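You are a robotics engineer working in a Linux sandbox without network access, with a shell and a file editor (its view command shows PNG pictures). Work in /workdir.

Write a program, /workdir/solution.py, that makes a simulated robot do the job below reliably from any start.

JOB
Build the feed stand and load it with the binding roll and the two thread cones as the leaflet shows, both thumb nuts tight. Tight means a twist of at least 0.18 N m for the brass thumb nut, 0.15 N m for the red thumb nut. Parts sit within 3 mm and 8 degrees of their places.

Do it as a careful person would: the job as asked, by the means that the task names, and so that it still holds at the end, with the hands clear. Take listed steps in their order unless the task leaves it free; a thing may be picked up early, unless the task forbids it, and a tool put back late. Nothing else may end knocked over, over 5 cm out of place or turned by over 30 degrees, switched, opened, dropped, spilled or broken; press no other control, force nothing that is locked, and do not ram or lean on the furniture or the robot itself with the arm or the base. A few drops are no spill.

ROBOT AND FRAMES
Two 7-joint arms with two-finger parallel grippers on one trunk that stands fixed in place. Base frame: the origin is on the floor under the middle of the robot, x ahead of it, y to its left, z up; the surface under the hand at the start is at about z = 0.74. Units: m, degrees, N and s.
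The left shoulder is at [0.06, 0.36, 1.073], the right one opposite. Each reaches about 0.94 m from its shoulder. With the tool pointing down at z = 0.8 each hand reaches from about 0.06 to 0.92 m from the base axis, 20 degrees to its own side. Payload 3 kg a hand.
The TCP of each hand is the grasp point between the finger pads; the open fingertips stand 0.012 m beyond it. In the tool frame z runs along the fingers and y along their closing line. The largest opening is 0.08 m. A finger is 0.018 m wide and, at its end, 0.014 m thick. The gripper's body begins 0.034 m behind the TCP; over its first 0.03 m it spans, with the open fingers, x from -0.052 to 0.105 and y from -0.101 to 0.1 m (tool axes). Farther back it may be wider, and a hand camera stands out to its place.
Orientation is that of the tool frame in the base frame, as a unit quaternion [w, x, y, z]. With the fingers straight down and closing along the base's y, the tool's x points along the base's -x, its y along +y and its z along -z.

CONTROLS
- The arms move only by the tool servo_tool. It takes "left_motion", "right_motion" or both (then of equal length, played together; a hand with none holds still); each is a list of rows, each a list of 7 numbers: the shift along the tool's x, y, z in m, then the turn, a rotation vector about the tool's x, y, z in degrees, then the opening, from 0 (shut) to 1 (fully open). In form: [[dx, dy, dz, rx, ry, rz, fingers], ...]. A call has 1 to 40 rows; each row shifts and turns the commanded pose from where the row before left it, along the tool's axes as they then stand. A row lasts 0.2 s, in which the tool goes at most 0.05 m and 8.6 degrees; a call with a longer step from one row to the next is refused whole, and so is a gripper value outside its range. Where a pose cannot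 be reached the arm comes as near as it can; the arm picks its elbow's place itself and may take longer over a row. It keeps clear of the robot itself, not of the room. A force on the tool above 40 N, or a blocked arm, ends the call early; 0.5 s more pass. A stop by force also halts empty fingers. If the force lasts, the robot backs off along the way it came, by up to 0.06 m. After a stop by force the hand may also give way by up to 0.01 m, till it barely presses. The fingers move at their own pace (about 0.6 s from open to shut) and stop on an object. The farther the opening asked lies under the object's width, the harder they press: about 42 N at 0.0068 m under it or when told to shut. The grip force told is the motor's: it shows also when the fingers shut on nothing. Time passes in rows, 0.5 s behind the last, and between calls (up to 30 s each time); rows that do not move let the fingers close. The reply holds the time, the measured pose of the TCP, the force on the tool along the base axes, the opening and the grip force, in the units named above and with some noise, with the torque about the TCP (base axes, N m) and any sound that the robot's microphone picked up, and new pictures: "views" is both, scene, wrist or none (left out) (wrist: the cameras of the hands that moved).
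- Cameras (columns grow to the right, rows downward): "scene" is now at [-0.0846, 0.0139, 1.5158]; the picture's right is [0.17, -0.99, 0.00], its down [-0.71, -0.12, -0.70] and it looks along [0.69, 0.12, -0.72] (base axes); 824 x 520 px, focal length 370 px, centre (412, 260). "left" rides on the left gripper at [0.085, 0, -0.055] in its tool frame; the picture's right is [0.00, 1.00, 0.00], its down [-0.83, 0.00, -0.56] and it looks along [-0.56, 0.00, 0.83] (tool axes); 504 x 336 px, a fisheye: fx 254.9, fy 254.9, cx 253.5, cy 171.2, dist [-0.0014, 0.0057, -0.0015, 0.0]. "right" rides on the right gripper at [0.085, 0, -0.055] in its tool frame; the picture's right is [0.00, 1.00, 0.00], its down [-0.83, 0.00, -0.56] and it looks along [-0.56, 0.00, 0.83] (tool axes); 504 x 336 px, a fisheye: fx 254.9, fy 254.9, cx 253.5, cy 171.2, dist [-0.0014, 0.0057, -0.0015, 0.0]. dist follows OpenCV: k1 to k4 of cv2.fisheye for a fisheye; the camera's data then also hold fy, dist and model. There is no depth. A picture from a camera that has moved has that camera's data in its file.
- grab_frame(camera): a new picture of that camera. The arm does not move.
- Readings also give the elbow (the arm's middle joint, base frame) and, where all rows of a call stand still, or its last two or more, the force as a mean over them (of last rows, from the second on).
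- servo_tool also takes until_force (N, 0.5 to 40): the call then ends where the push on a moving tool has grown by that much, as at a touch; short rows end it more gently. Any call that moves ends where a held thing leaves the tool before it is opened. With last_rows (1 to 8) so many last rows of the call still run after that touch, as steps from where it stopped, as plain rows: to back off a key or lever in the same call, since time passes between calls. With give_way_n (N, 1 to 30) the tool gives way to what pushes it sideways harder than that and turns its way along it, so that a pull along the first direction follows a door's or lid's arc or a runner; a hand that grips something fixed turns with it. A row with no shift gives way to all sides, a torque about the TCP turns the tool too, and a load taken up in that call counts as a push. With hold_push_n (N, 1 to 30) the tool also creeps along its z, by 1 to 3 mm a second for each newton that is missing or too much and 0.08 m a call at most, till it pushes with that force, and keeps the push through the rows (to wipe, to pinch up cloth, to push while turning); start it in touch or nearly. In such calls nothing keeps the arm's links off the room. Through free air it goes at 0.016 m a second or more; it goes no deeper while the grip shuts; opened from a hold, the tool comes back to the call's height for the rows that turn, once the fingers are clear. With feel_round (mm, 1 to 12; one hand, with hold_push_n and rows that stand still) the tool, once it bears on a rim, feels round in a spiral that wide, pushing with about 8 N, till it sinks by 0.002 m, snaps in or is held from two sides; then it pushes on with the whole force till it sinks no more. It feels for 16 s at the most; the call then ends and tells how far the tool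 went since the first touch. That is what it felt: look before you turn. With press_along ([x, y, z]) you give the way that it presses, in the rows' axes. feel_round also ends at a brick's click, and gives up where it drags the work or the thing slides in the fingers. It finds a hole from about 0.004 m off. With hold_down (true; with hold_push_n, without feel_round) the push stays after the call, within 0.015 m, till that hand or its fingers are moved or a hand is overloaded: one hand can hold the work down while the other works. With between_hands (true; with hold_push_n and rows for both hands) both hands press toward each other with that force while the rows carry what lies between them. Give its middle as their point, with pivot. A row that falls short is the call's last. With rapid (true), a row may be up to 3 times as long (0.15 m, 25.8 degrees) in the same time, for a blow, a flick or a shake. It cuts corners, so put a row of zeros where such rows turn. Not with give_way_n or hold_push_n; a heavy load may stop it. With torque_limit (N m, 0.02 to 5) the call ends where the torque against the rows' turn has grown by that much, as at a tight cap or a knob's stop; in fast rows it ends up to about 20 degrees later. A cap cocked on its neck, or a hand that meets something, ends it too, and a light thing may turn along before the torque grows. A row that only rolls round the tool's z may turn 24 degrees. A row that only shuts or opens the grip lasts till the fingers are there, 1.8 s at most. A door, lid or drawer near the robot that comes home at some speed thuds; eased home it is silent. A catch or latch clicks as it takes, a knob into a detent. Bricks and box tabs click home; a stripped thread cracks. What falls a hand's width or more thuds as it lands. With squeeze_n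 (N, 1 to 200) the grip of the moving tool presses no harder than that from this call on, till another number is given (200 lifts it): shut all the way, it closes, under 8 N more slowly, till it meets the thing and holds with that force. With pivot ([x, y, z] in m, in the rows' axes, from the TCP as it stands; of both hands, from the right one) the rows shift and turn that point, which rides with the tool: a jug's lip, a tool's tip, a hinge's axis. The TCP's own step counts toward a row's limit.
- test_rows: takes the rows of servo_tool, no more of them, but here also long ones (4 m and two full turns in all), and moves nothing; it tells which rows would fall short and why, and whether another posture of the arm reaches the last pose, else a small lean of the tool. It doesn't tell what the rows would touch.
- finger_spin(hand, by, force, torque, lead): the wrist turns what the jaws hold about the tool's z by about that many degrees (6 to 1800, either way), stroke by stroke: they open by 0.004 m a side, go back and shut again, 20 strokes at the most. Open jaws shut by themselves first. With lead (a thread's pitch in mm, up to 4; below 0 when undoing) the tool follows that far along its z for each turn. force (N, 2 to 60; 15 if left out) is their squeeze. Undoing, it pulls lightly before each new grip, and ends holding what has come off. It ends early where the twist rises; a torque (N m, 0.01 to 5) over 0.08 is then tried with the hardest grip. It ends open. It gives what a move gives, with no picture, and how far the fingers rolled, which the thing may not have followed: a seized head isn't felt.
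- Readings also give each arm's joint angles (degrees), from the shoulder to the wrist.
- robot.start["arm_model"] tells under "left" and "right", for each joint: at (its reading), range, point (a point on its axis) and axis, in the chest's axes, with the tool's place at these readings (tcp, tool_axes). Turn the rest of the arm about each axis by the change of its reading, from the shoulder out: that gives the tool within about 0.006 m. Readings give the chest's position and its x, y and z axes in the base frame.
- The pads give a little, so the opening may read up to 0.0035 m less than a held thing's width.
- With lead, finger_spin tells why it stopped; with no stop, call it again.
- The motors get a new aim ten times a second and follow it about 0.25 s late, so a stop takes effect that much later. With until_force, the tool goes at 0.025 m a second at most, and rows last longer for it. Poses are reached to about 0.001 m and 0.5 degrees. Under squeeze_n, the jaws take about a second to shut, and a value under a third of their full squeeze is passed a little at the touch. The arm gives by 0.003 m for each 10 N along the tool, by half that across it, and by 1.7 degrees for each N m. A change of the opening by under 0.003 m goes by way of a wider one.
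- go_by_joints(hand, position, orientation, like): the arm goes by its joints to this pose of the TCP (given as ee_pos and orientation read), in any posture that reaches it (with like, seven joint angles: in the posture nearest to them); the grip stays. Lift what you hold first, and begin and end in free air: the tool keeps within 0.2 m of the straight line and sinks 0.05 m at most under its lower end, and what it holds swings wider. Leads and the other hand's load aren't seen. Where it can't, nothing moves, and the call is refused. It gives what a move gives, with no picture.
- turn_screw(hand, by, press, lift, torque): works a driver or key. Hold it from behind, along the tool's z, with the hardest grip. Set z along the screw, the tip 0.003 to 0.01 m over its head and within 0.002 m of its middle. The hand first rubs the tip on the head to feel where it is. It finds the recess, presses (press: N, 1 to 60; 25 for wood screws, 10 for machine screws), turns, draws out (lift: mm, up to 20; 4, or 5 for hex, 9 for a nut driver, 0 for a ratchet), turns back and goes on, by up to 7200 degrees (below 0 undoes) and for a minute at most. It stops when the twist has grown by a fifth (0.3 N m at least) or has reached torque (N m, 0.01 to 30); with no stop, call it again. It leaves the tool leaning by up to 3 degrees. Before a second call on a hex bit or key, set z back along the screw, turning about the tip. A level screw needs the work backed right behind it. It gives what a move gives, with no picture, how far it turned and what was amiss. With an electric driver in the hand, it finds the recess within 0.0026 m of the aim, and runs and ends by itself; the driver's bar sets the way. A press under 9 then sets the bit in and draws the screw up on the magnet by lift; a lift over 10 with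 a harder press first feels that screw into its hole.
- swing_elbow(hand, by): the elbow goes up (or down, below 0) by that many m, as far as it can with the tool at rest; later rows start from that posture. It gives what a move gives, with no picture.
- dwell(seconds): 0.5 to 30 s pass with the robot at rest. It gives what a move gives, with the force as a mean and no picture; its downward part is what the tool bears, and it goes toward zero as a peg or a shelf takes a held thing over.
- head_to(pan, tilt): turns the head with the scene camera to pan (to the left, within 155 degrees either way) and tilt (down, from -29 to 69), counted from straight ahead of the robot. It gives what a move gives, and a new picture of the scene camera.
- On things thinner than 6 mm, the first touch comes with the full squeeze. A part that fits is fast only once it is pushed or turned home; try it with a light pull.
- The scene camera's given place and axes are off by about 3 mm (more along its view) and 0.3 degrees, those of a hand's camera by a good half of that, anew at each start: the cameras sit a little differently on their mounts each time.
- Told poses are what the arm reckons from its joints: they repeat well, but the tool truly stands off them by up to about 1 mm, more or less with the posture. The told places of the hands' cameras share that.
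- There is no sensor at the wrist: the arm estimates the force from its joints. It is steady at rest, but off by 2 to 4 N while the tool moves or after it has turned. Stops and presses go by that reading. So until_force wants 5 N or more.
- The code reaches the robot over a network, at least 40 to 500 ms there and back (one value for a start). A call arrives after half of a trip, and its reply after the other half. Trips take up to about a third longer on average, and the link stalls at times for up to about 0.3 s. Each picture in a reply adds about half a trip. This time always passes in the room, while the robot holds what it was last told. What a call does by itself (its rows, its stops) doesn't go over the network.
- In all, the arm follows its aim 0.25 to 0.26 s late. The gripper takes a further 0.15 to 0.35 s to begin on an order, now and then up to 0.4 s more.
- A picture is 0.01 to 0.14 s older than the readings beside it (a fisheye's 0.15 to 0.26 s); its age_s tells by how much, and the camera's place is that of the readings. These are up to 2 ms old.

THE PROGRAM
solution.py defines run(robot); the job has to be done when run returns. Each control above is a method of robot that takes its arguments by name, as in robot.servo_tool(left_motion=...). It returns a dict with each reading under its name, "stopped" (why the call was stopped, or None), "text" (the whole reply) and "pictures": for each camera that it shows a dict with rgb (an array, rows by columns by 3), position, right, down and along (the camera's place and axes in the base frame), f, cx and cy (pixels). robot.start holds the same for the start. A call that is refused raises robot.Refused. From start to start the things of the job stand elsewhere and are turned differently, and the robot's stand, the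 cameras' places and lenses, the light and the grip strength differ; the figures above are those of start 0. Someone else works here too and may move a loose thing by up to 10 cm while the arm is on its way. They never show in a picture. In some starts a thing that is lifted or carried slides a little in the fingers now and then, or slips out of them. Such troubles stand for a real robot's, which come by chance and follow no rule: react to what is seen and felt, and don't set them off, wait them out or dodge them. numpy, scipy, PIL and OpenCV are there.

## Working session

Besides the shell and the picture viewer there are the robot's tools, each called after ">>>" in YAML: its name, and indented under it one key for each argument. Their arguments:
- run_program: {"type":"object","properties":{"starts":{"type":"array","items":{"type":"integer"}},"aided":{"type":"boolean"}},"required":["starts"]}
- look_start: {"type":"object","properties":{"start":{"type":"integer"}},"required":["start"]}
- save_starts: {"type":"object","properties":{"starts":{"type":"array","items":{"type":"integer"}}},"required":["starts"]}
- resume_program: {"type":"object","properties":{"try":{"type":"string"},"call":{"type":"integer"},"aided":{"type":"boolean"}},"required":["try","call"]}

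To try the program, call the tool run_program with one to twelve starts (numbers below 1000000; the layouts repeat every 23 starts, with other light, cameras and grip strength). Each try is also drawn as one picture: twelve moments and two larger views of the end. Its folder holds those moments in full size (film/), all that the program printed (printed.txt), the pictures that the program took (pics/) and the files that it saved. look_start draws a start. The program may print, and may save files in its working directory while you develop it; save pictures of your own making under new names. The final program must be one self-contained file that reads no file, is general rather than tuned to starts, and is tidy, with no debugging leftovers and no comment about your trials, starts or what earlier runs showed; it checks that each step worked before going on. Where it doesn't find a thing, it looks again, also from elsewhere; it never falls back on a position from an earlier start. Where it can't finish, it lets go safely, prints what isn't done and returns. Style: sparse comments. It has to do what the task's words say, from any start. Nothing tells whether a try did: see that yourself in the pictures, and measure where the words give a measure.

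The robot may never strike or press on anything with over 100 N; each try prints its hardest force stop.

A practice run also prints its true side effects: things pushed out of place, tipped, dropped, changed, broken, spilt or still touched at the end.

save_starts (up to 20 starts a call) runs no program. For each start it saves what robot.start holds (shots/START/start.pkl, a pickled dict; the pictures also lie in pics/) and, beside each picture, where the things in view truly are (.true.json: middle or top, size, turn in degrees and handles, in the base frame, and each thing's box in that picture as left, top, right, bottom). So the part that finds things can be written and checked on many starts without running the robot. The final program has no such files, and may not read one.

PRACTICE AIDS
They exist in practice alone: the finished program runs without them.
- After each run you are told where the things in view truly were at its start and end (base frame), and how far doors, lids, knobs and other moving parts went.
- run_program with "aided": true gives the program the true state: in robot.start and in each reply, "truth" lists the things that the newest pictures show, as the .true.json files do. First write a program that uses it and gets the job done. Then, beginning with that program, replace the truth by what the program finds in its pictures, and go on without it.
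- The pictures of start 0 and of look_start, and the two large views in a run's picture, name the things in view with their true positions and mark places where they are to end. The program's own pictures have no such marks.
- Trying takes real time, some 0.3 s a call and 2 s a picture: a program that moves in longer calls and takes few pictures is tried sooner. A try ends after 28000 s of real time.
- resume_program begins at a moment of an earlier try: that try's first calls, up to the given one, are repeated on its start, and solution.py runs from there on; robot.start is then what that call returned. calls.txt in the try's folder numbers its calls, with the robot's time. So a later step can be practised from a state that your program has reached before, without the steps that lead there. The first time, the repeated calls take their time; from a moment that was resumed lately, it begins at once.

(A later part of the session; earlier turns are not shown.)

View /workdir/pics/show.png

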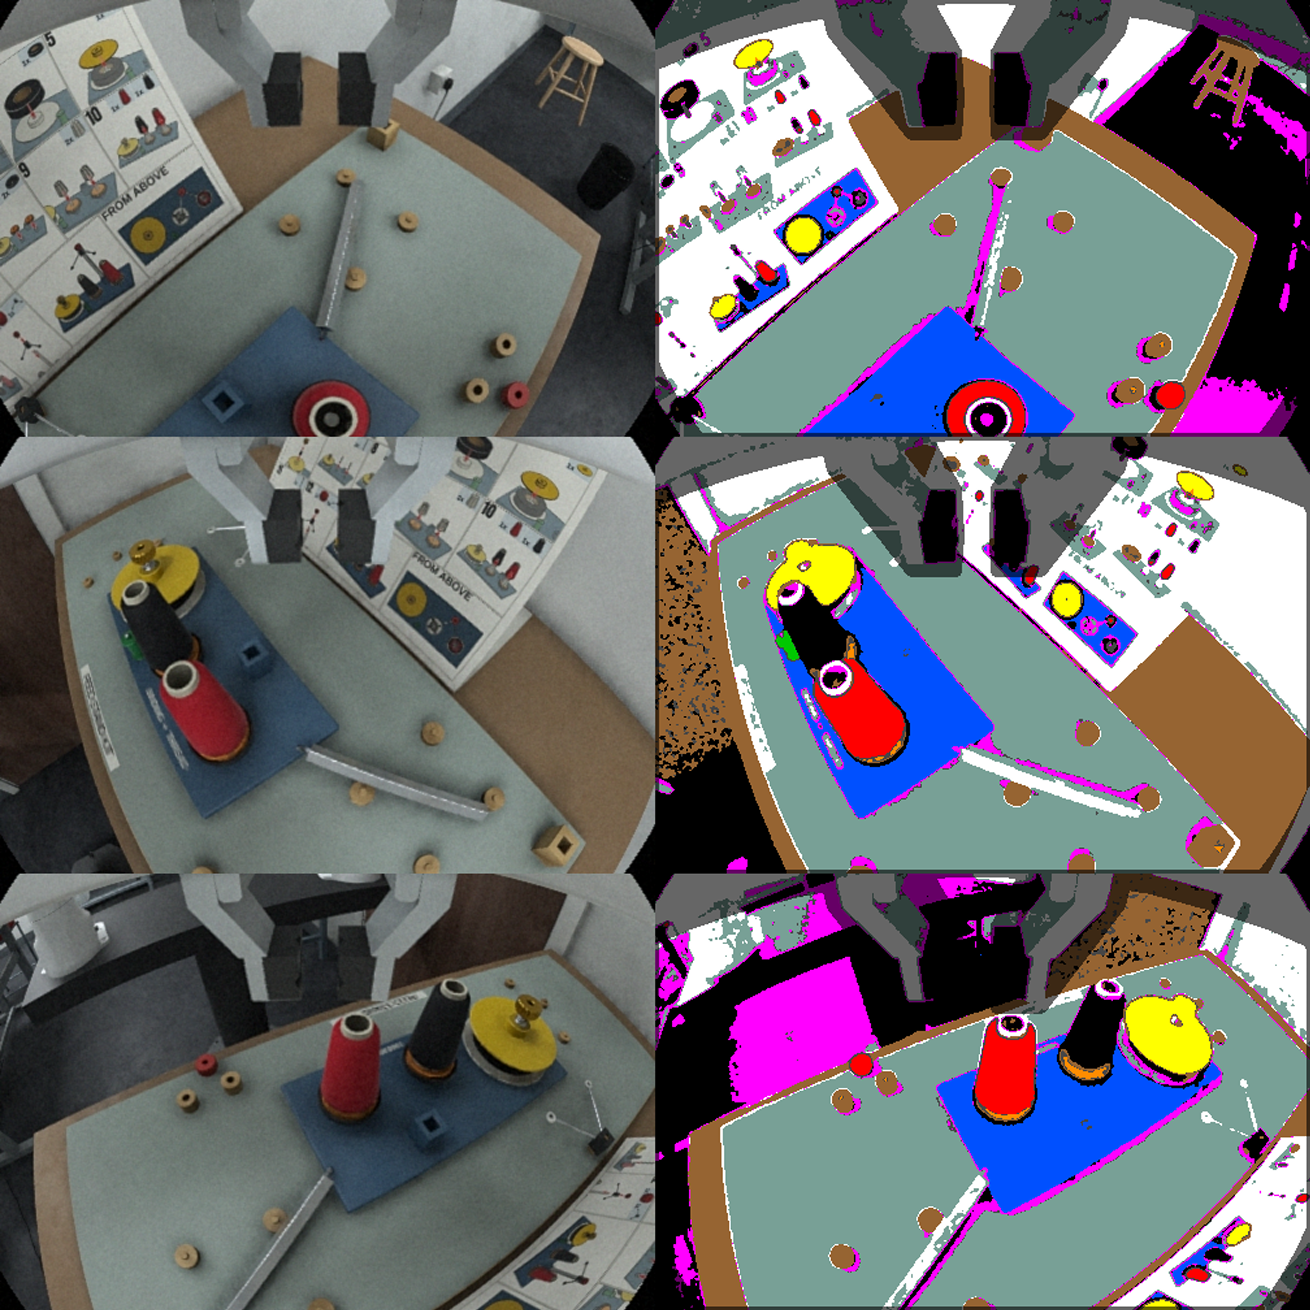

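```bash
cd /workdir && grep -B7 -A2 "TROUBLE" runs/024_start15/log.txt | grep -v "host \|AIM" | cut -c1-140 | sed 's/the force on the tool passed.*//' | head -70; for s in 0 2 3 7 12 13 15 18 21; do echo "== $s:" $(grep -A200 "PLAN red nut" runs/024_start$s/log.txt | grep "touch\|onpost red" | awk '/touch/{printf "t%s ",$5} /onpost/{printf "h%s ",$8}'); done; grep -h "twist " runs/024_start3/log.txt | cut -c1-80
```

```text
 294   661   entry left 1.2 F [0.8, -1.0, 2.1] z 850.9 
 296   664   down left 1.0 F [-1.1, 0.0, -0.6] z 816.2 
 299   669   onpost pad [0.6, -0.2, 1.0] t0.4 score 0.89 share 0.97 TRUE-est [0.6, 0.9, -1.5] tilt 0
 299   669 PLAN pad pad right cost 0.8 pitch 0 from [747.0, -256.0, 761.0] 
 302   677   inspect pad [-0.2, 0.8, -0.2] [0.1, -0.1, -0.0] score 0.96 share 0.29 TRUE-est [0.3, -0.4, 0.2] tilt 0
 303   680   inspect pad [0.1, -0.3, 0.5] [-0.0, -0.1, -0.0] score 0.95 share 0.23 TRUE-est [0.2, -0.1, -0.3] tilt 0
 306   684 TROUBLE the fingers met something at the pad
 308   688 PLAN pad pad right cost 0.8 pitch 0 from [747.0, -256.0, 761.0] 
 309   695   inspect pad [-0.1, -0.0, -0.4] [-0.0, 0.1, 0.0] score 0.99 share 0.32 TRUE-est [0.3, -0.0, 0.1] tilt 0
 310   699 STOPPED stopped in row 18 (right hand): 
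 310   699 TROUBLE the right arm was stopped: stopped in row 18 (right hand): 
 312   703 PLAN pad pad right cost 0.8 pitch 0 from [747.0, -256.0, 761.0] 
 313   706   inspect pad [0.6, 0.6, -0.6] [0.0, -0.1, -0.0] score 0.94 share 0.31 TRUE-est [-0.3, -0.6, 0.7] tilt 0
--
 358   807 PLAN holder holder right cost 12.8 pitch 70 from [938.0, -398.0, 758.0] to [665.0, -303.0, 769.0]
 359   814   inspect holder [0.6, 4.6, 0.4] [-0.5, 0.3, 2.3] score 0.64 share 0.04 TRUE-est [-0.5, -0.4, -1.4] tilt 96
 360   817   inspect holder [-0.6, -2.3, -1.6] [1.3, 1.7, -2.9] score 0.50 share 0.02 TRUE-est [-0.3, 0.9, -0.5] tilt 96
 363   822   grip w 31.9 (29.0) F [0.2, 1.2, 2.1] 21.0
 365   832   hold firm [-0.2, -0.0, -0.2] [0.0, 0.0, -0.0] slid [-9.1, 0.1, 7.7] [-0.0, -22.4, 0.0] [-0.06, -0.0]  TRUE-est [-0.5, -0.5, 1.3
 367   835   touch left 5.6 F [0.3, 0.6, 1.0] z 771.9 stop
 370   840   inspect holder [-1.4, -5.5, 1.3] [1.5, 0.8, 0.5] score 0.27 share -0.05 TRUE-est [2.6, -6.4, -0.9] tilt 96
 370   840 TROUBLE the holder does not sit in its place
 375   853   onpost holder [1.1, -0.6, 48.4] t1.4 score 0.33 share 0.20 TRUE-est [-2.2, 100.1, -48.0] tilt 0
 375   853 found holder 0.96 [686.9, -348.7, 769.3] t95 False
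 375   853 PLAN holder holder right cost 17.2 pitch 123 from [687.0, -349.0, 769.0] to [645.0, -293.0, 769.0]
 376   873   inspect holder [0.9, 0.5, -0.1] [-0.6, -0.6, -0.8] score 1.04 share 0.32 TRUE-est [-1.1, -0.8, 0.1] tilt 96
 377   876   inspect holder [-0.6, -0.5, 1.5] [-0.7, -0.4, -0.1] score 0.94 share 0.21 TRUE-est [-0.5, -0.4, -1.1] tilt 96
 380   881   grip w 31.9 (29.0) F [-1.3, -1.5, -0.2] 20.5
 382   889   hold firm [-0.1, 0.1, -0.1] [-0.0, -0.1, 0.0] slid [-1.0, 0.0, 0.9] [-0.0, -0.6, 0.0] [0.09, 0.06]  TRUE-est [0.1, -0.5, -0.8] 
 383   891 STOPPED stopped in row 2 (right hand): 
 383   891 TROUBLE the right arm was stopped: stopped in row 2 (right hand): 
 394   919   onpost holder [0.9, -0.7, 47.2] t1.4 score 0.42 share 0.17 TRUE-est [-2.0, 100.1, -46.9] tilt 0
 394   919 found holder 0.94 [650.5, -307.2, 768.7] t95 False
--
 428  1004   onpost red cone [-0.5, -0.2, 0.3] t1.6 score 0.19 share 0.19 TRUE-est [-110.6, -204.5, -63.5] tilt 97
 428  1004 found red cone 0.93 [591.2, -228.6, 779.5] t96 False
 428  1004 PLAN red cone red cone right cost 17.7 pitch 100 from [591.0, -229.0, 779.0] to [595.0, -345.0, 779.0]
 430  1019   inspect red cone [0.3, 0.2, -0.4] [0.1, -0.0, -0.2] score 0.87 share 0.20 TRUE-est [-0.5, 0.2, 0.2] tilt 97
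 431  1022   inspect red cone [-0.4, 0.0, 1.0] [0.8, -0.5, -0.0] score 0.90 share 0.14 TRUE-est [-0.2, 0.1, -0.1] tilt 97
 434  1029   grip w 36.3 (37.0) F [1.0, -0.9, -0.7] 19.4
 436  1037 STOPPED stopped in row 27 (right hand): 
 436  1037 TROUBLE the right arm was stopped: stopped in row 27 (right hand): 
 445  1059   onpost red cone [1.1, -0.5, 69.5] t0.8 score 0.25 share 0.26 TRUE-est [-42.4, -218.1, -133.8] tilt 97
 445  1059 found red cone 0.94 [638.4, -324.3, 777.4] t96 False
--
 507  1196   touch left 8.3 F [-1.8, 0.0, 0.9] z 970.2 stop
 509  1198   touch left 8.2 F [0.0, -0.3, 3.0] z 970.1 stop
 511  1201   touch left 8.0 F [-1.1, -1.1, 1.8] z 969.9 stop
 513  1204   touch left 8.0 F [0.0, -1.6, 3.1] z 969.9 stop
 514  1205   hold firm [0.1, 0.0, 0.1] [0.0, 0.0, -0.0] slid [2.8, 0.0, -1.8] [0.1, 18.8, -0.0] [-0.02, 0.05] SLID 
 514  1205 TROUBLE the red nut would not go to its place
 516  1210   hold firm [-0.1, 0.1, -0.0] [-0.0, -0.1, -0.0] slid [-2.7, 0.0, 2.0] [-0.0, -1.9, 0.0] [0.0, 0.01]  
 518  1213   touch left 7.9 F [-0.9, -0.2, -2.9] z 775.9 stop
== 0: t0.6 h4.1] h1.9] h0.6] h-0.1] h-0.5] h0.0]
== 2: t1.9 t1.8 h5.3] h3.4] h2.4] h1.8] h1.7] h1.1]
== 3: t2.4 t1.0 h4.4] h2.6] h1.2] h0.7] h0.1] h0.5] h0.7] h0.6] h0.3]
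== 7: t0.5 h4.3] h2.5] h1.2] h0.8] h0.9]
== 12: t0.8 h2.8] h1.3] h-0.5] h-1.1] h-1.2] h-1.0]
== 13: t1.4 t2.5 h2.3] h1.5] h0.1] h-1.3] h-1.0] h-1.4]
== 15: t9.4 t8.4 t8.3 t8.2 t8.0 t8.0 t7.9 t1.1 h4.9] h2.9] h1.5] h1.1] h1.0]
== 18: t0.4 h4.5] h2.3] h1.2] h0.0] h-0.6] h-1.0] h-1.3]
== 21: t2.6 h5.7] h3.4] h1.6] h0.4] h0.4] h0.4]
 218   505 twist [-0.37, -0.36, -0.05, -0.03, 0.33] [-0.15 -0.06  0.6 ]
 227   520 twist [-0.31, -0.52, -0.02, -0.21, 0.15] [-0.07  0.07  0.59]
 532  1166 twist [-0.19, -0.21, -0.16, 0.01, 0.06] [-0.02  0.03  0.66]
 541  1180 twist [-0.38, -0.15, -0.12, 0.14, 0.1] [-0.05 -0.25  0.54]
 550  1195 twist [-0.46, -0.17, -0.23, -0.02, 0.02] [-0.06 -0.29  0.55]
 559  1209 twist [-0.5, -0.03, -0.21, 0.11, 0.08] [-0.06 -0.17  0.5 ]
 585  1268 twist [-0.34, 0.05, -0.06, 0.17, 0.04] [ 0.03 -0.19  0.42]
 594  1283 twist [-0.35, -0.01, -0.18, 0.16, 0.05] [-0.09 -0.31  0.48]
```

```bash
cd /workdir; wc -l src/*; ls
```

```text
   90 src/a_geometry.py
  216 src/b_shapes.py
  243 src/c_vision.py
  248 src/d_bench.py
  166 src/e_arm.py
  265 src/f_plan.py
  168 src/g_eyes.py
  271 src/h_job.py
 1667 total
build.py
dev
pics
runs
shots
solution.py
src
start0
```

```bash
cd /workdir; cat src/h_job.py
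```

```text
# ---------------------------------------------------------------- the job

# Each step: the part, its post, the height of its foot over the base's foot, and the height at which it meets the post.
Step = namedtuple('Step', 'name post foot entry')
STEPS = [Step(*step) for step in [
    ('roller', ROLLER_PIN, 12, 47), ('washer', SPINDLE, 12, 86), ('white flange', SPINDLE, 16, 86),
    ('roll', SPINDLE, 31, 86), ('yellow flange', SPINDLE, 44, 86), ('spring', SPINDLE, 61, 86),
    ('brass nut', SPINDLE, 76.9, 85),
    *[(name, socket, *heights) for name, *heights in (('pin', 12, 29.6), ('plate', 30, 96), ('pad', 33, 96), ('holder', 41, 96))
      for socket in SOCKETS],
    ('black cone', SOCKETS[0], 41, 96), ('red cone', SOCKETS[1], 41, 96),
    ('mast', MAST_SOCKET, 12, 42), ('guide', MAST_SOCKET, 162, 180), ('red nut', MAST_SOCKET, 184.2, 192)]]
THREADS = {'brass nut': (1.25, 0.18), 'red nut': (1.0, 0.15)}  # pitch, and the least twist in N m
TRIES = 8


class Job:
    def __init__(self, robot):
        self.bench, self.arms = Bench(), [Arm(robot, side) for side in ('left', 'right')]
        self.planner = Planner(self.bench, self.arms)
        self.eyes = Eyes(self.bench, self.arms, self.planner)

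    def pick(self, plan):
        """Takes a part as planned, unless it turns out to lie otherwise."""
        arm, thing, eyes = plan.arm, plan.thing, self.eyes
        on_part, out = inverse(thing.T) @ plan.tool, way_out(thing)
        arm.opening, views = plan.grip.width + FINGER_ROOM, []
        for lookout in (self.planner.lookout(arm, plan.tool, out), None):
            views.append(eyes.travel(arm, shifted(thing.T @ on_part, 28 * out) if lookout is None else lookout, look=True))
            if not eyes.inspect(thing, views):
                thing.lose()
                return False
            change = inverse(plan.tool) @ thing.T @ on_part
            if np.linalg.norm(change[:3, 3]) > 5 or tilt(change) > 6:
                return False
        tool = thing.T @ on_part
        arm.move(shifted(tool, 20 * out))
        if arm.feel(tool, 4, 10) > 2.5 and arm.feel(tool, 2, 10) > 2.5:
            arm.bumps.append(arm.tool)
            raise Trouble(f'the fingers met something at the {thing.name}')
        arm.fingers(0, squeeze_n=GRASPS[thing.name][1])
        log('grip', arm, plan)
        if abs(arm.width - plan.grip.width) > 6.5:
            thing.lose()
            raise Trouble(f'the fingers missed the {thing.name}')
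        rise = max(45, thing.goal.entry - thing.goal.height(thing) + 25 if thing.goal else 0)
        self.bench.lift(thing)
        arm.held, arm.grip_width, thing.goal = thing, max(plan.grip.width, arm.width), None
        arm.hold = shifted(inverse(on_part), (inverse(arm.tool) @ tool)[:3, 3] * [1, 0, 1])
        arm.move(shifted(arm.tool, rise * out), step=12)
        return True

    def lower(self, arm, goal):
        """Brings the held part onto its goal, down to where it can be let go."""
        thing, misses = arm.held, 0
        for _ in range(7):
            cost, spin, release = self.planner.placing(arm, thing, inverse(arm.hold), arm.grip_width, goal)
            if cost == np.inf or misses > 2:
                break

            def at(height, nudge=0):
                aside = turn(z=nudge) @ [0.7 * (misses + 1) * bool(nudge), 0, height]
                return goal.T @ pose(aside) @ spin @ inverse(arm.hold)

            view = self.eyes.travel(arm, at(goal.entry + HOVER), look=True)
            moved = self.eyes.inspect_hold(arm, view)
            if goal.host:
                self.eyes.inspect_host(goal, [view])
            if moved > 3:
                continue
            for nudge in ([0], [0, 90, 180, 270, 360], [45, 135, 225, 315])[misses]:
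                arm.move(at(goal.entry + 6, nudge))
                log('aim', arm, goal)
                if goal.kind in ('mat', 'thread'):
                    left = arm.feel(at(goal.entry - 2, nudge), 1.2, 6)
                    log('touch', arm, left)
                    if left < 4.5 or goal.kind == 'mat':
                        return spin
                    continue
                left = arm.feel(at(goal.entry - 6, nudge), 1.2, 7)
                log('entry', arm, left)
                if left < 2:
                    arm.feel(at(release + 4), 5, 9)
                    left = arm.feel(at(release - (release == 0)), 1.5, 8)
                    log('down', arm, left)
                    return spin
            misses += 1
        raise Trouble(f'the {thing.name} would not go to its place')

    def let_go(self, arm):
        arm.held = None
        arm.fingers(arm.grip_width + FINGER_ROOM)

    def put(self, arm, goal):
        thing = arm.held
        spin = self.lower(arm, goal)
        if goal.kind == 'thread':
            return self.screw(arm, goal)
        self.let_go(arm)
        clear = max(goal.T[2, 3] + goal.entry + 25 - thing.T[2, 3], 0) + 20
        thing.T = goal.T @ spin
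        try:
            arm.move(raised(arm.tool, 20), step=10)
            view = arm.move(raised(arm.tool, clear), look=True)
            if goal.kind == 'hub':
                view = self.centre_roll(arm, goal, spin[:3, 3])
            if not (self.eyes.on_post(thing, goal, [view], 0) and thing.seated if goal.host else self.eyes.inspect(thing, [view])):
                raise Trouble(f'the {thing.name} does not sit in its place')
        except Trouble:
            thing.lose()
            raise

    def centre_roll(self, arm, goal, aside):
        """Pushes the roll with two fingers till it drops over the hub."""
        arm.opening = 60
        self.eyes.travel(arm, raised(goal.T @ pusher(aside, 72), 60))
        arm.move(goal.T @ pusher(aside, 72), step=15)
        arm.feel(goal.T @ pusher(aside, 52), 3, 9)
        left = arm.feel(goal.T @ pusher(aside, 45), 1.2, 8)
        log('push', arm, left)
        return arm.move(goal.T @ pusher(aside, 54), raised(goal.T @ pusher(aside, 54), 85), step=25, look=True)

    def stroke(self, arm, start, squeeze, by, rate, pitch=0., stages=1):
        """Grips, turns clockwise, lets go and winds back. The fingers slip once the nut holds. Tells the most twist felt."""
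        arm.move(start)
        arm.fingers(0, squeeze_n=squeeze)
        gripped, moments = arm.width > arm.grip_width - 6, []
        for _ in range(stages):
            arm.roll(by / stages, rate, pitch, 3 * (stages > 1))
            moments.append(arm.moment[2])
        log('stroke', arm, squeeze)
        self.let_go(arm)
        twist = max(moments) - arm.moment[2]
        log('twist', _r(np.subtract(moments, arm.moment[2]), 2), arm.moment) if stages > 1 else None
        arm.roll(arm.coordinates(arm.tool)[5] - arm.coordinates(start)[5], 20)
        if not gripped:
            raise Trouble('the nut has left its post')
        return twist

    def screw(self, arm, goal):
        """Runs the nut down with a light grip till it sinks no more, then tightens it with a firm one."""
        nut, axes, reach = arm.held, arm.tool[:3, :3], arm.hold[2, 3]
        (pitch, tight), height, arm.held = THREADS[nut.name], min(goal.height(nut), goal.entry), None

        def at(height):
            return pose(goal.T[:3, 3] + goal.T[:3, 2] * (max(height, 0) + reach), axes)

        def measure(above):
            view = arm.move(at(height + above), look=True)
            self.eyes.inspect_host(goal, [view])
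            if not self.eyes.on_post(nut, goal, [view], goal.entry + 3):
                raise Trouble(f'the {nut.name} is not on its post')
            return goal.height(nut)

        try:
            for _ in range(7):
                count = 3 if height > 3.5 else 2
                for level in height - np.arange(count) * pitch * 2 / 3:
                    self.stroke(arm, at(level), 11, 240, 20 if count == 3 else 12, pitch)
                before, height = height, measure(25)
                if before - height < 0.5 * pitch and height < 3.5:
                    break
            else:
                raise Trouble(f'the {nut.name} does not go down')
            twists = []
            while len(twists) < 2 or max(twists) < tight:
                if len(twists) > 3:
                    raise Trouble(f'the {nut.name} does not get tight')
                twists.append(self.stroke(arm, at(height), 30, 75, 5, stages=5))
            measure(25)
            arm.move(at(height + 45))
        except Trouble:
            nut.lose()
            raise
        nut.seated = True

    def screw_on(self, nut, goal):
        """Goes on with a nut that is already on its thread."""
        grip = grips(nut)[0]
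        _, spin, arm = min(((*self.planner.placing(arm, nut, grip.tool, grip.width, goal)[:2], arm) for arm in self.arms), key=first)
        if spin is None:
            raise Trouble(f'the {nut.name} is out of reach')
        arm.opening, arm.grip_width, arm.hold = grip.width + FINGER_ROOM, grip.width, inverse(grip.tool)
        self.eyes.inspect_host(goal, [self.eyes.travel(arm, raised(goal.T @ spin @ grip.tool, goal.height(nut) + 25), look=True)])
        arm.held = nut
        self.screw(arm, goal)

    def set_down(self, arm):
        """Puts the held part on a free place of the mat, upright if that can be done."""
        thing = arm.held
        arm.follow(arm.line(arm.tool, raised(arm.tool, 40), 15))
        for spot, _ in self.planner.spots(thing, arm.tool[:3, 3]):
            with suppress(Trouble):
                self.put(arm, spot)
            if not arm.held:
                return
        for spot, _ in self.planner.spots(thing, arm.tool[:3, 3]):
            with suppress(Trouble):
                end = thing.shape.rested(spot.T[:3, 3], thing.T[:3, :3], MAT_TOP) @ inverse(arm.hold)
                self.eyes.travel(arm, raised(end, 30))
                arm.feel(raised(end, -10), 2, 6)
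                thing.lose()
                return self.let_go(arm)

    def recover(self):
        """Frees the hands after a step has gone wrong."""
        for arm in self.arms:
            if arm.held:
                self.set_down(arm)
            if not arm.held and apart(arm.tool[:3, 3], arm.rest[:3, 3]) > 20:
                arm.fingers(min(max(arm.opening, arm.width + FINGER_ROOM), 80))
                arm.follow(arm.line(arm.tool, raised(arm.tool, max(30, 900 - arm.tool[2, 3])), 15))

    def undone(self):
        done = [part.goal.step for part in self.bench.parts if part.seated]
        return [step for step in STEPS if step not in done]

    def goal(self, step):
        kind = 'hub' if step.name == 'roll' else 'thread' if step.name in THREADS else 'post'
        for part in self.bench.parts:
            if part.seated and part.name in ('pin', 'mast') and part.goal.step.post == step.post:
                return Goal(part, pose(UP * (step.foot - part.goal.step.foot)), step.entry - step.foot, kind, step)
        return Goal(self.bench.base, pose((*step.post, step.foot)), step.entry - step.foot, kind, step)

    def advance(self, step):
        """Makes the next move toward a step of the leaflet."""
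        goal, parts = self.goal(step), self.bench.parts
        for part in parts:
            if part.T is None and (part.name == step.name or part.last is not None):
                taken = any(other.goal and other.goal.step == step for other in parts)
                self.eyes.seek(part, goal if part.name == step.name and not taken else None)
        if step not in self.undone():
            return
        things = [part for part in parts if part.name == step.name and not part.seated]
        things = [part for part in things if part.goal] or things
        if goal.kind == 'thread' and things[0].goal:
            return self.screw_on(things[0], goal)
        plan = self.planner.next_move(things, goal)
        log('plan', step.name, plan, goal)
        if not plan.arm:
            things[0].lose()
            raise Trouble(f'there is no way to take the {step.name}')
        if self.pick(plan):
            self.put(plan.arm, plan.goal)

    def build(self):
        tries = dict.fromkeys(STEPS, 0)
        try:
            self.eyes.survey()
            while steps := self.undone():
                tries[steps[0]] += 1
                if tries[steps[0]] > TRIES or any(arm.held for arm in self.arms):
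                    raise Trouble(f'the {steps[0].name} could not be fitted')
                try:
                    self.advance(steps[0])
                except Trouble as trouble:
                    print(f'Trying again: {trouble}.')
                    log('trouble', self)
                    with suppress(Trouble):
                        self.recover()
            print('The feed stand is built and loaded, and both thumb nuts are tight.')
        except Trouble as trouble:
            print(f'Stopped: {trouble}. Not fitted: {", ".join(step.name for step in self.undone())}.')
        for arm in self.arms:
            with suppress(Trouble):
                arm.move(raised(arm.tool, max(0, 1020 - arm.tool[2, 3])), arm.rest)


def run(robot):
    Job(robot).build()
```

```bash
cd /workdir; cat src/a_geometry.py src/b_shapes.py
```

```text
"""Builds the feed stand from the kit on the table. Lengths are in mm and angles in degrees."""
from collections import namedtuple
from contextlib import contextmanager, suppress

import cv2
import numpy as np
from scipy.spatial.transform import Rotation

UP = np.array([0., 0., 1.])
DOWN = np.diag([-1., 1., -1.])
inverse = np.linalg.inv


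# ---------------------------------------------------------------- geometry

def turn(x=0., y=0., z=0.):
    return Rotation.from_rotvec([x, y, z], degrees=True).as_matrix()


def pose(place=(0, 0, 0), axes=np.eye(3)):
    T = np.eye(4)
    T[:3, :3], T[:3, 3] = axes, place
    return T


def apply(T, points):
    return np.asarray(points, float) @ T[:3, :3].T + T[:3, 3]


def shifted(T, by):
    return pose(T[:3, 3] + by, T[:3, :3])


def raised(T, by):
    return shifted(T, by * UP)


def spun(T, by):
    return T @ pose(axes=turn(z=by))


def unit(v):
    return v / np.maximum(np.linalg.norm(v, axis=-1, keepdims=True), 1e-9)


def dot(a, b):
    return (a * b).sum(-1)


def angle(a, b):
    return np.degrees(np.arccos(np.clip(dot(a, b), -1, 1)))


def swing(a, b):
    """Rotation vector of the shortest turn from direction a to direction b."""
    return unit(np.cross(a, b) + [1e-7, 0, 0]) * angle(a, b)


def tilt(T):
    return angle(T[:3, 2], UP)


def heading(v):
    return np.degrees(np.arctan2(v[1], v[0]))


def apart(a, b):
    return np.hypot(a[0] - b[0], a[1] - b[1])


def grid(*axes):
    return np.stack(np.meshgrid(*axes, indexing='ij'), -1).reshape(-1, len(axes))


def ramp(x, zero, one):
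    return np.clip((x - zero) / (one - zero), 0, 1)


def hidden(points, eye, columns):
    """Which points lie behind upright cylinders (x, y, radius, bottom, top), seen from the eye."""
    if not len(columns):
        return np.zeros(len(points), bool)
    ray = (eye - points)[:, None]
    rise = np.where(abs(ray[..., 2]) < 1e-3, 1e-3, ray[..., 2])
    a, b = ((columns[:, k] - points[:, None, 2]) / rise for k in (3, 4))
    first, last = np.maximum(np.minimum(a, b), 0), np.minimum(np.maximum(a, b), 1)
    to, flat = columns[:, :2] - points[:, None, :2], ray[..., :2]
    along = np.clip(dot(to, flat) / (dot(flat, flat) + 1e-9), first, last)
    return ((first < last) & (np.linalg.norm(to - along[..., None] * flat, axis=2) < columns[:, 2])).any(1)


# ---------------------------------------------------------------- shapes

RED, ORANGE, YELLOW, GREEN, BLUE, WOOD, BLACK, WHITE, GREY, MAT, ANY = range(11)


class Shape:
    """A body of turned and square pieces, with its origin in the middle of its foot.

    edges: place, direction, normals of the two faces, rounding, colour. skin: place, normal, colour.
    """

    def __init__(self):
        self.edges, self.skin = np.zeros((0, 14)), np.zeros((0, 7))
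        self.walls, self.slabs = [], np.zeros((0, 5))
        self.round, self.solid_to = True, np.inf

    def _add(self, name, vectors, *numbers):
        rows = np.hstack(np.broadcast_arrays(*vectors))
        setattr(self, name, np.vstack([getattr(self, name), np.c_[rows, np.tile(numbers, (len(rows), 1))]]))

    def turned(self, colour, *profile, at=(0, 0)):
        """Adds a piece by its profile of (radius, height, rounding), from the top outward and down."""
        rounding = [(*corner, 0)[2] for corner in profile]
        profile, centre = np.array([corner[:2] for corner in profile], float), np.r_[at, 0]
        steps = np.diff(profile, axis=0)
        normals = unit(np.c_[-steps[:, 1], steps[:, 0]])

        def spokes(count):
            a = (np.arange(count) + 0.5) * 2 * np.pi / count
            return np.c_[np.cos(a), np.sin(a), 0 * a]

        for k, (r, z) in enumerate(profile[1:-1]):
            out = spokes(int(np.clip(3 * r + 0.5, 20, 72)))
            faces = [out * n[0] + UP * n[1] for n in normals[k:k + 2]]
            self._add('edges', [centre + out * r + UP * z, np.cross(UP, out), *faces], rounding[k + 1], colour)
        for a, b, n in zip(profile, profile[1:], normals):
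            length = np.linalg.norm(b - a)
            if n[0] > -0.5 and length > 2.5:
                for r, z in np.linspace(a, b, int(length / 20) + 3)[1:-1]:
                    out = spokes(12)
                    self._add('skin', [centre + out * r + UP * z, out * n[0] + UP * n[1]], colour)
            if n[0] > 0.5:
                if length > 5:
                    self.walls.append((centre, a, b, n, colour))
                cuts = np.linspace(a, b, int(length / 22) + 2)
                for top, foot in zip(cuts, cuts[1:]):
                    self.slabs = np.vstack([self.slabs, [*at, max(top[0], foot[0]), foot[1], top[1]]])
        self.round &= not any(at)
        return self

    def square(self, colour, width, length, foot, top, rounding=0, at=(0, 0), hole=False):
        centre, half, e = np.r_[at, (foot + top) / 2], np.array([width, length, top - foot]) / 2, np.eye(3)
        for k in range(3):
            i, j = (k + 1) % 3, (k + 2) % 3
            run = np.linspace(-0.85, 0.85, int(np.clip(half[k] / 2, 6, 36)))[:, None] * e[k]
            for a, b in grid([-1, 1], [-1, 1]):
                place, faces = centre + half * (run + a * e[i] + b * e[j]), [a * e[i], b * e[j]]
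                if not hole:
                    self._add('edges', [place, e[k], *faces], rounding, colour)
                elif faces[0][2] + faces[1][2] > 0:
                    self._add('edges', [place, e[k], UP, UP - sum(faces)], rounding, colour)
            if not hole and min(half[i], half[j]) * 15 > max(half[i], half[j]):
                spots = grid(*[np.linspace(-0.6, 0.6, int(np.clip(half[m] / 15, 2, 6))) for m in (i, j)]) @ e[[i, j]]
                for a in (-1, 1):
                    self._add('skin', [centre + half * (spots + a * e[k]), a * e[k]], colour)
        if not hole and width < 50:
            cuts = np.linspace(foot, top, int((top - foot) / 22) + 2)
            self.slabs = np.vstack([self.slabs] + [[*at, width / 2, a, b] for a, b in zip(cuts, cuts[1:])])
        self.round = False
        return self

    def outline(self, eye):
        """Edges seen from the eye: place, direction, outward side (zero for a crease), colour."""
        place, run, one, two, rounding, colour = np.split(self.edges, [3, 6, 9, 12, 13], axis=1)
        sight = unit(eye - place)
        front = np.c_[dot(one, sight), dot(two, sight)] > 0.02
        across, crease = unit(np.cross(run, sight)), front.all(1, keepdims=True)
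        out = across * np.sign(dot(across, one + two))[:, None] * ~crease
        place = place + rounding * (out + crease * unit(one + two) - (one + two) / (1 + dot(one, two))[:, None])
        found = [np.hstack([place, run, out, colour])[front.any(1)]]
        for centre, a, b, n, colour in self.walls:
            to = eye - centre
            reach = (a[0] - n[1] / n[0] * (to[2] - a[1])) / max(np.hypot(*to[:2]), 1e-6)
            if abs(reach) < 0.95:
                for side in np.arctan2(to[1], to[0]) + np.array([-1, 1]) * np.arccos(reach):
                    out = np.array([np.cos(side), np.sin(side), 0])
                    ends = [centre + out * r + UP * z for r, z in (a, b)]
                    line = np.linspace(*ends, int(np.clip(abs(a[1] - b[1]) / 2.5 + 0.1, 5, 24)) + 2)[1:-1]
                    rest = np.r_[unit(ends[0] - ends[1]), out * n[0] + UP * n[1], colour]
                    found.append(np.c_[line, np.tile(rest, (len(line), 1))])
        return self._unhidden(np.vstack(found), eye)

    def surface(self, eye):
        return self._unhidden(self.skin[dot(self.skin[:, 3:6], unit(eye - self.skin[:, :3])) > 0.25], eye)

    def _unhidden(self, rows, eye):
        lifted = rows[:, :3] + 1.5 * unit(eye - rows[:, :3])
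        return rows[~hidden(lifted, eye, self.cores)]

    def __add__(self, other):
        both = Shape()
        for name in ('edges', 'skin', 'slabs'):
            setattr(both, name, np.vstack([getattr(self, name), getattr(other, name)]))
        both.walls, both.round, both.solid_to = self.walls + other.walls, self.round and other.round, self.solid_to
        return both

    def columns(self, T):
        """Upright cylinders that enclose the body at this pose."""
        s, c = np.sin(np.radians(tilt(T))), abs(T[2, 2])
        half, r = (self.slabs[:, 4] - self.slabs[:, 3]) / 2, self.slabs[:, 2]
        middle = apply(T, np.c_[self.slabs[:, :2], self.slabs[:, 3] + half])
        rise = r * s + half * c
        return np.c_[middle[:, :2], np.hypot(r, half * s), middle[:, 2] - rise, middle[:, 2] + rise]

    def distance(self, points):
        x, y, r, foot, top = self.slabs.T
        beside = np.hypot(points[:, :1] - x, points[:, 1:2] - y) - r
        beyond = np.maximum(points[:, 2:] - top, foot - points[:, 2:])
        return np.hypot(np.maximum(beside, 0), np.maximum(beyond, 0)).min(1)

    @property
    def cores(self):
        return np.minimum(self.slabs * [1, 1, 0.85, 1, 1] - [0, 0, 0.5, 0, 0.5], [np.inf] * 4 + [self.solid_to])

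    @property
    def height(self):
        return self.edges[:, 2].max()

    @property
    def radius(self):
        return np.hypot(*self.edges[:, :2].T).max()

    @property
    def taper(self):
        return max([np.degrees(np.arcsin(n[1])) for _, a, b, n, _ in self.walls if a[1] - b[1] > 30], default=0)

    def rested(self, place, axes, level):
        """The pose with its middle over a place and its lowest point on a level."""
        T = pose(np.r_[place[:2], 0] - axes[:, 2] * self.height / 2, axes)
        return raised(T, level - apply(T, self.edges[:, :3])[:, 2].min())


def ring(colour, hole, radius, height, rounding):
    return Shape().turned(colour, (hole, height - 2), (hole, height), (radius, height, rounding), (radius, 0, rounding),
                          (hole, 0), (hole, 2))


def nut(colour, hole, radius, ridges, margin):
    return Shape().turned(colour, (hole, 12.3), (hole, 14.3), (hole + 1, 15.3), (radius, 15.3), (ridges, 15.3 - margin),
                          (ridges, margin), (radius, 0), (hole + 1, 0), (hole, 1), (hole, 3))


def flange(colour, hub, flat, height):
    return Shape().turned(colour, (4.3, height - 2), (4.3, height), (flat, height), (hub, height - hub + flat), (hub, 3.5),
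                          (59.8, 3.5, 0.6), (59.8, 0, 0.6), (4.3, 0))


def plate():
    shape = Shape().turned(BLACK, (4.4, 0.5), (4.4, 3), (28, 3), (28, 8), (30, 8, 0.5), (30, 0, 0.8), (4.4, 0), (4.4, 0.5))
    shape.solid_to = 0
    return shape


def cone(colour):
    return (Shape().turned(colour, (12, 84), (14.5, 84), (17.5, 80), (26, 8), (22, 3))
            .turned(ANY, (10, 88), (10, 90), (12, 90), (12.5, 84)).turned(ANY, (22, 3), (22, 0), (19, 0), (19, 2)))


def guide():
    shape = Shape().square(BLACK, 20, 20, 0, 22, 0.8).turned(BLACK, (3.3, 20), (3.3, 22), (10, 22))
    for eye in ((-64, -49), (-64, 49)):
        shape.turned(WHITE, (2.5, 12), (2.5, 14), (6, 14), (6, 11), (2.5, 11), at=eye)
        shape.slabs = np.vstack([shape.slabs] + [[*np.multiply(eye, k), 2, 11, 14] for k in np.arange(0.2, 0.9, 0.09)])
    return shape


def base():
    shape = Shape().square(BLUE, 149.8, 340.1, 0, 12.1, 3)
    for at, radius, bright, top in ((SPINDLE, 4, 70, 86.1), (ROLLER_PIN, 3.05, 45.5, 47)):
        shape.turned(ANY, (0, top), (radius, top, 1.2), (radius, bright), (0, bright), at=at)
        shape.turned(BLUE, (radius, bright - 2), (radius, 12), at=at)
    for at in SOCKETS:
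        shape.turned(BLUE, (3.95, 28), (3.95, 29.6, 0.3), (11.75, 29.6, 0.75), (11.75, 12), at=at)
    shape.square(BLUE, 24.25, 24.25, 12, 42, 0.35, MAST_SOCKET)
    return shape.square(BLUE, 12.9, 12.9, 12, 42, 0.3, MAST_SOCKET, hole=True)


SPINDLE, ROLLER_PIN, MAST_SOCKET = (-0.1, 100), (-56.2, 29.9), (45.85, -71.35)
SOCKETS = [(-18.4, -22.5), (-18.4, -120.65)]

SHAPES = {
    'base': base(),
    'mat': Shape().square(MAT, 336, 878, 11, 12),
    'peg': Shape().turned(WOOD, (0, 0), (7.5, 0), (7.5, -9), (0, -9)),
    'cup': Shape().turned(WOOD, (4.3, 14), (4.3, 16), (10.3, 16), (10.3, 0), (0, 0)),
    'block': Shape().square(WOOD, 26, 26, 0, 28),
    'yellow flange': flange(YELLOW, 15, 14, 17.5),
    'white flange': flange(WHITE, 19.2, 17, 15.4),
    'roll': (Shape().turned(BLACK, (23, 25), (48, 25, 2), (48, 0, 2), (23, 0))
             .turned(WOOD, (20, 22), (20, 25), (23, 25), (30, 25))),
    'red cone': cone(RED),
    'black cone': cone(BLACK),
    'pad': ring(ORANGE, 4.35, 25.5, 8.2, 1.3),
    'washer': ring(RED, 4.7, 24.85, 4.3, 0.65),
    'plate': plate(),
    'roller': Shape().turned(GREEN, (3.45, 28), (3.45, 30.2), (10.8, 30.2, 0.6), (10.8, 28, 0.6), (8, 28), (8, 2.2),
                             (10.8, 2.2, 0.6), (10.8, 0, 0.6), (3.45, 0), (3.45, 2)),
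    'holder': Shape().turned(WHITE, (4.1, 38), (4.1, 40.5), (11.4, 40.5), (13.5, 38), (17.4, 0), (4.1, 0), (4.1, 2)),
    'brass nut': nut(YELLOW, 4.3, 14.45, 15.3, 2.6),
    'red nut': nut(RED, 3.2, 11.45, 12.65, 3.2),
    'guide': guide(),
    'mast': Shape().square(ANY, 12, 12, 0, 168, 0.5).turned(ANY, (0, 180.5), (3, 180.5, 1), (3, 168)),
    'pin': Shape().turned(ANY, (0, 84), (4.05, 84, 1), (4.05, 0, 1), (0, 0)),
    'spring': ring(ANY, 5.7, 7.65, 16.1, 1.9),
}
```

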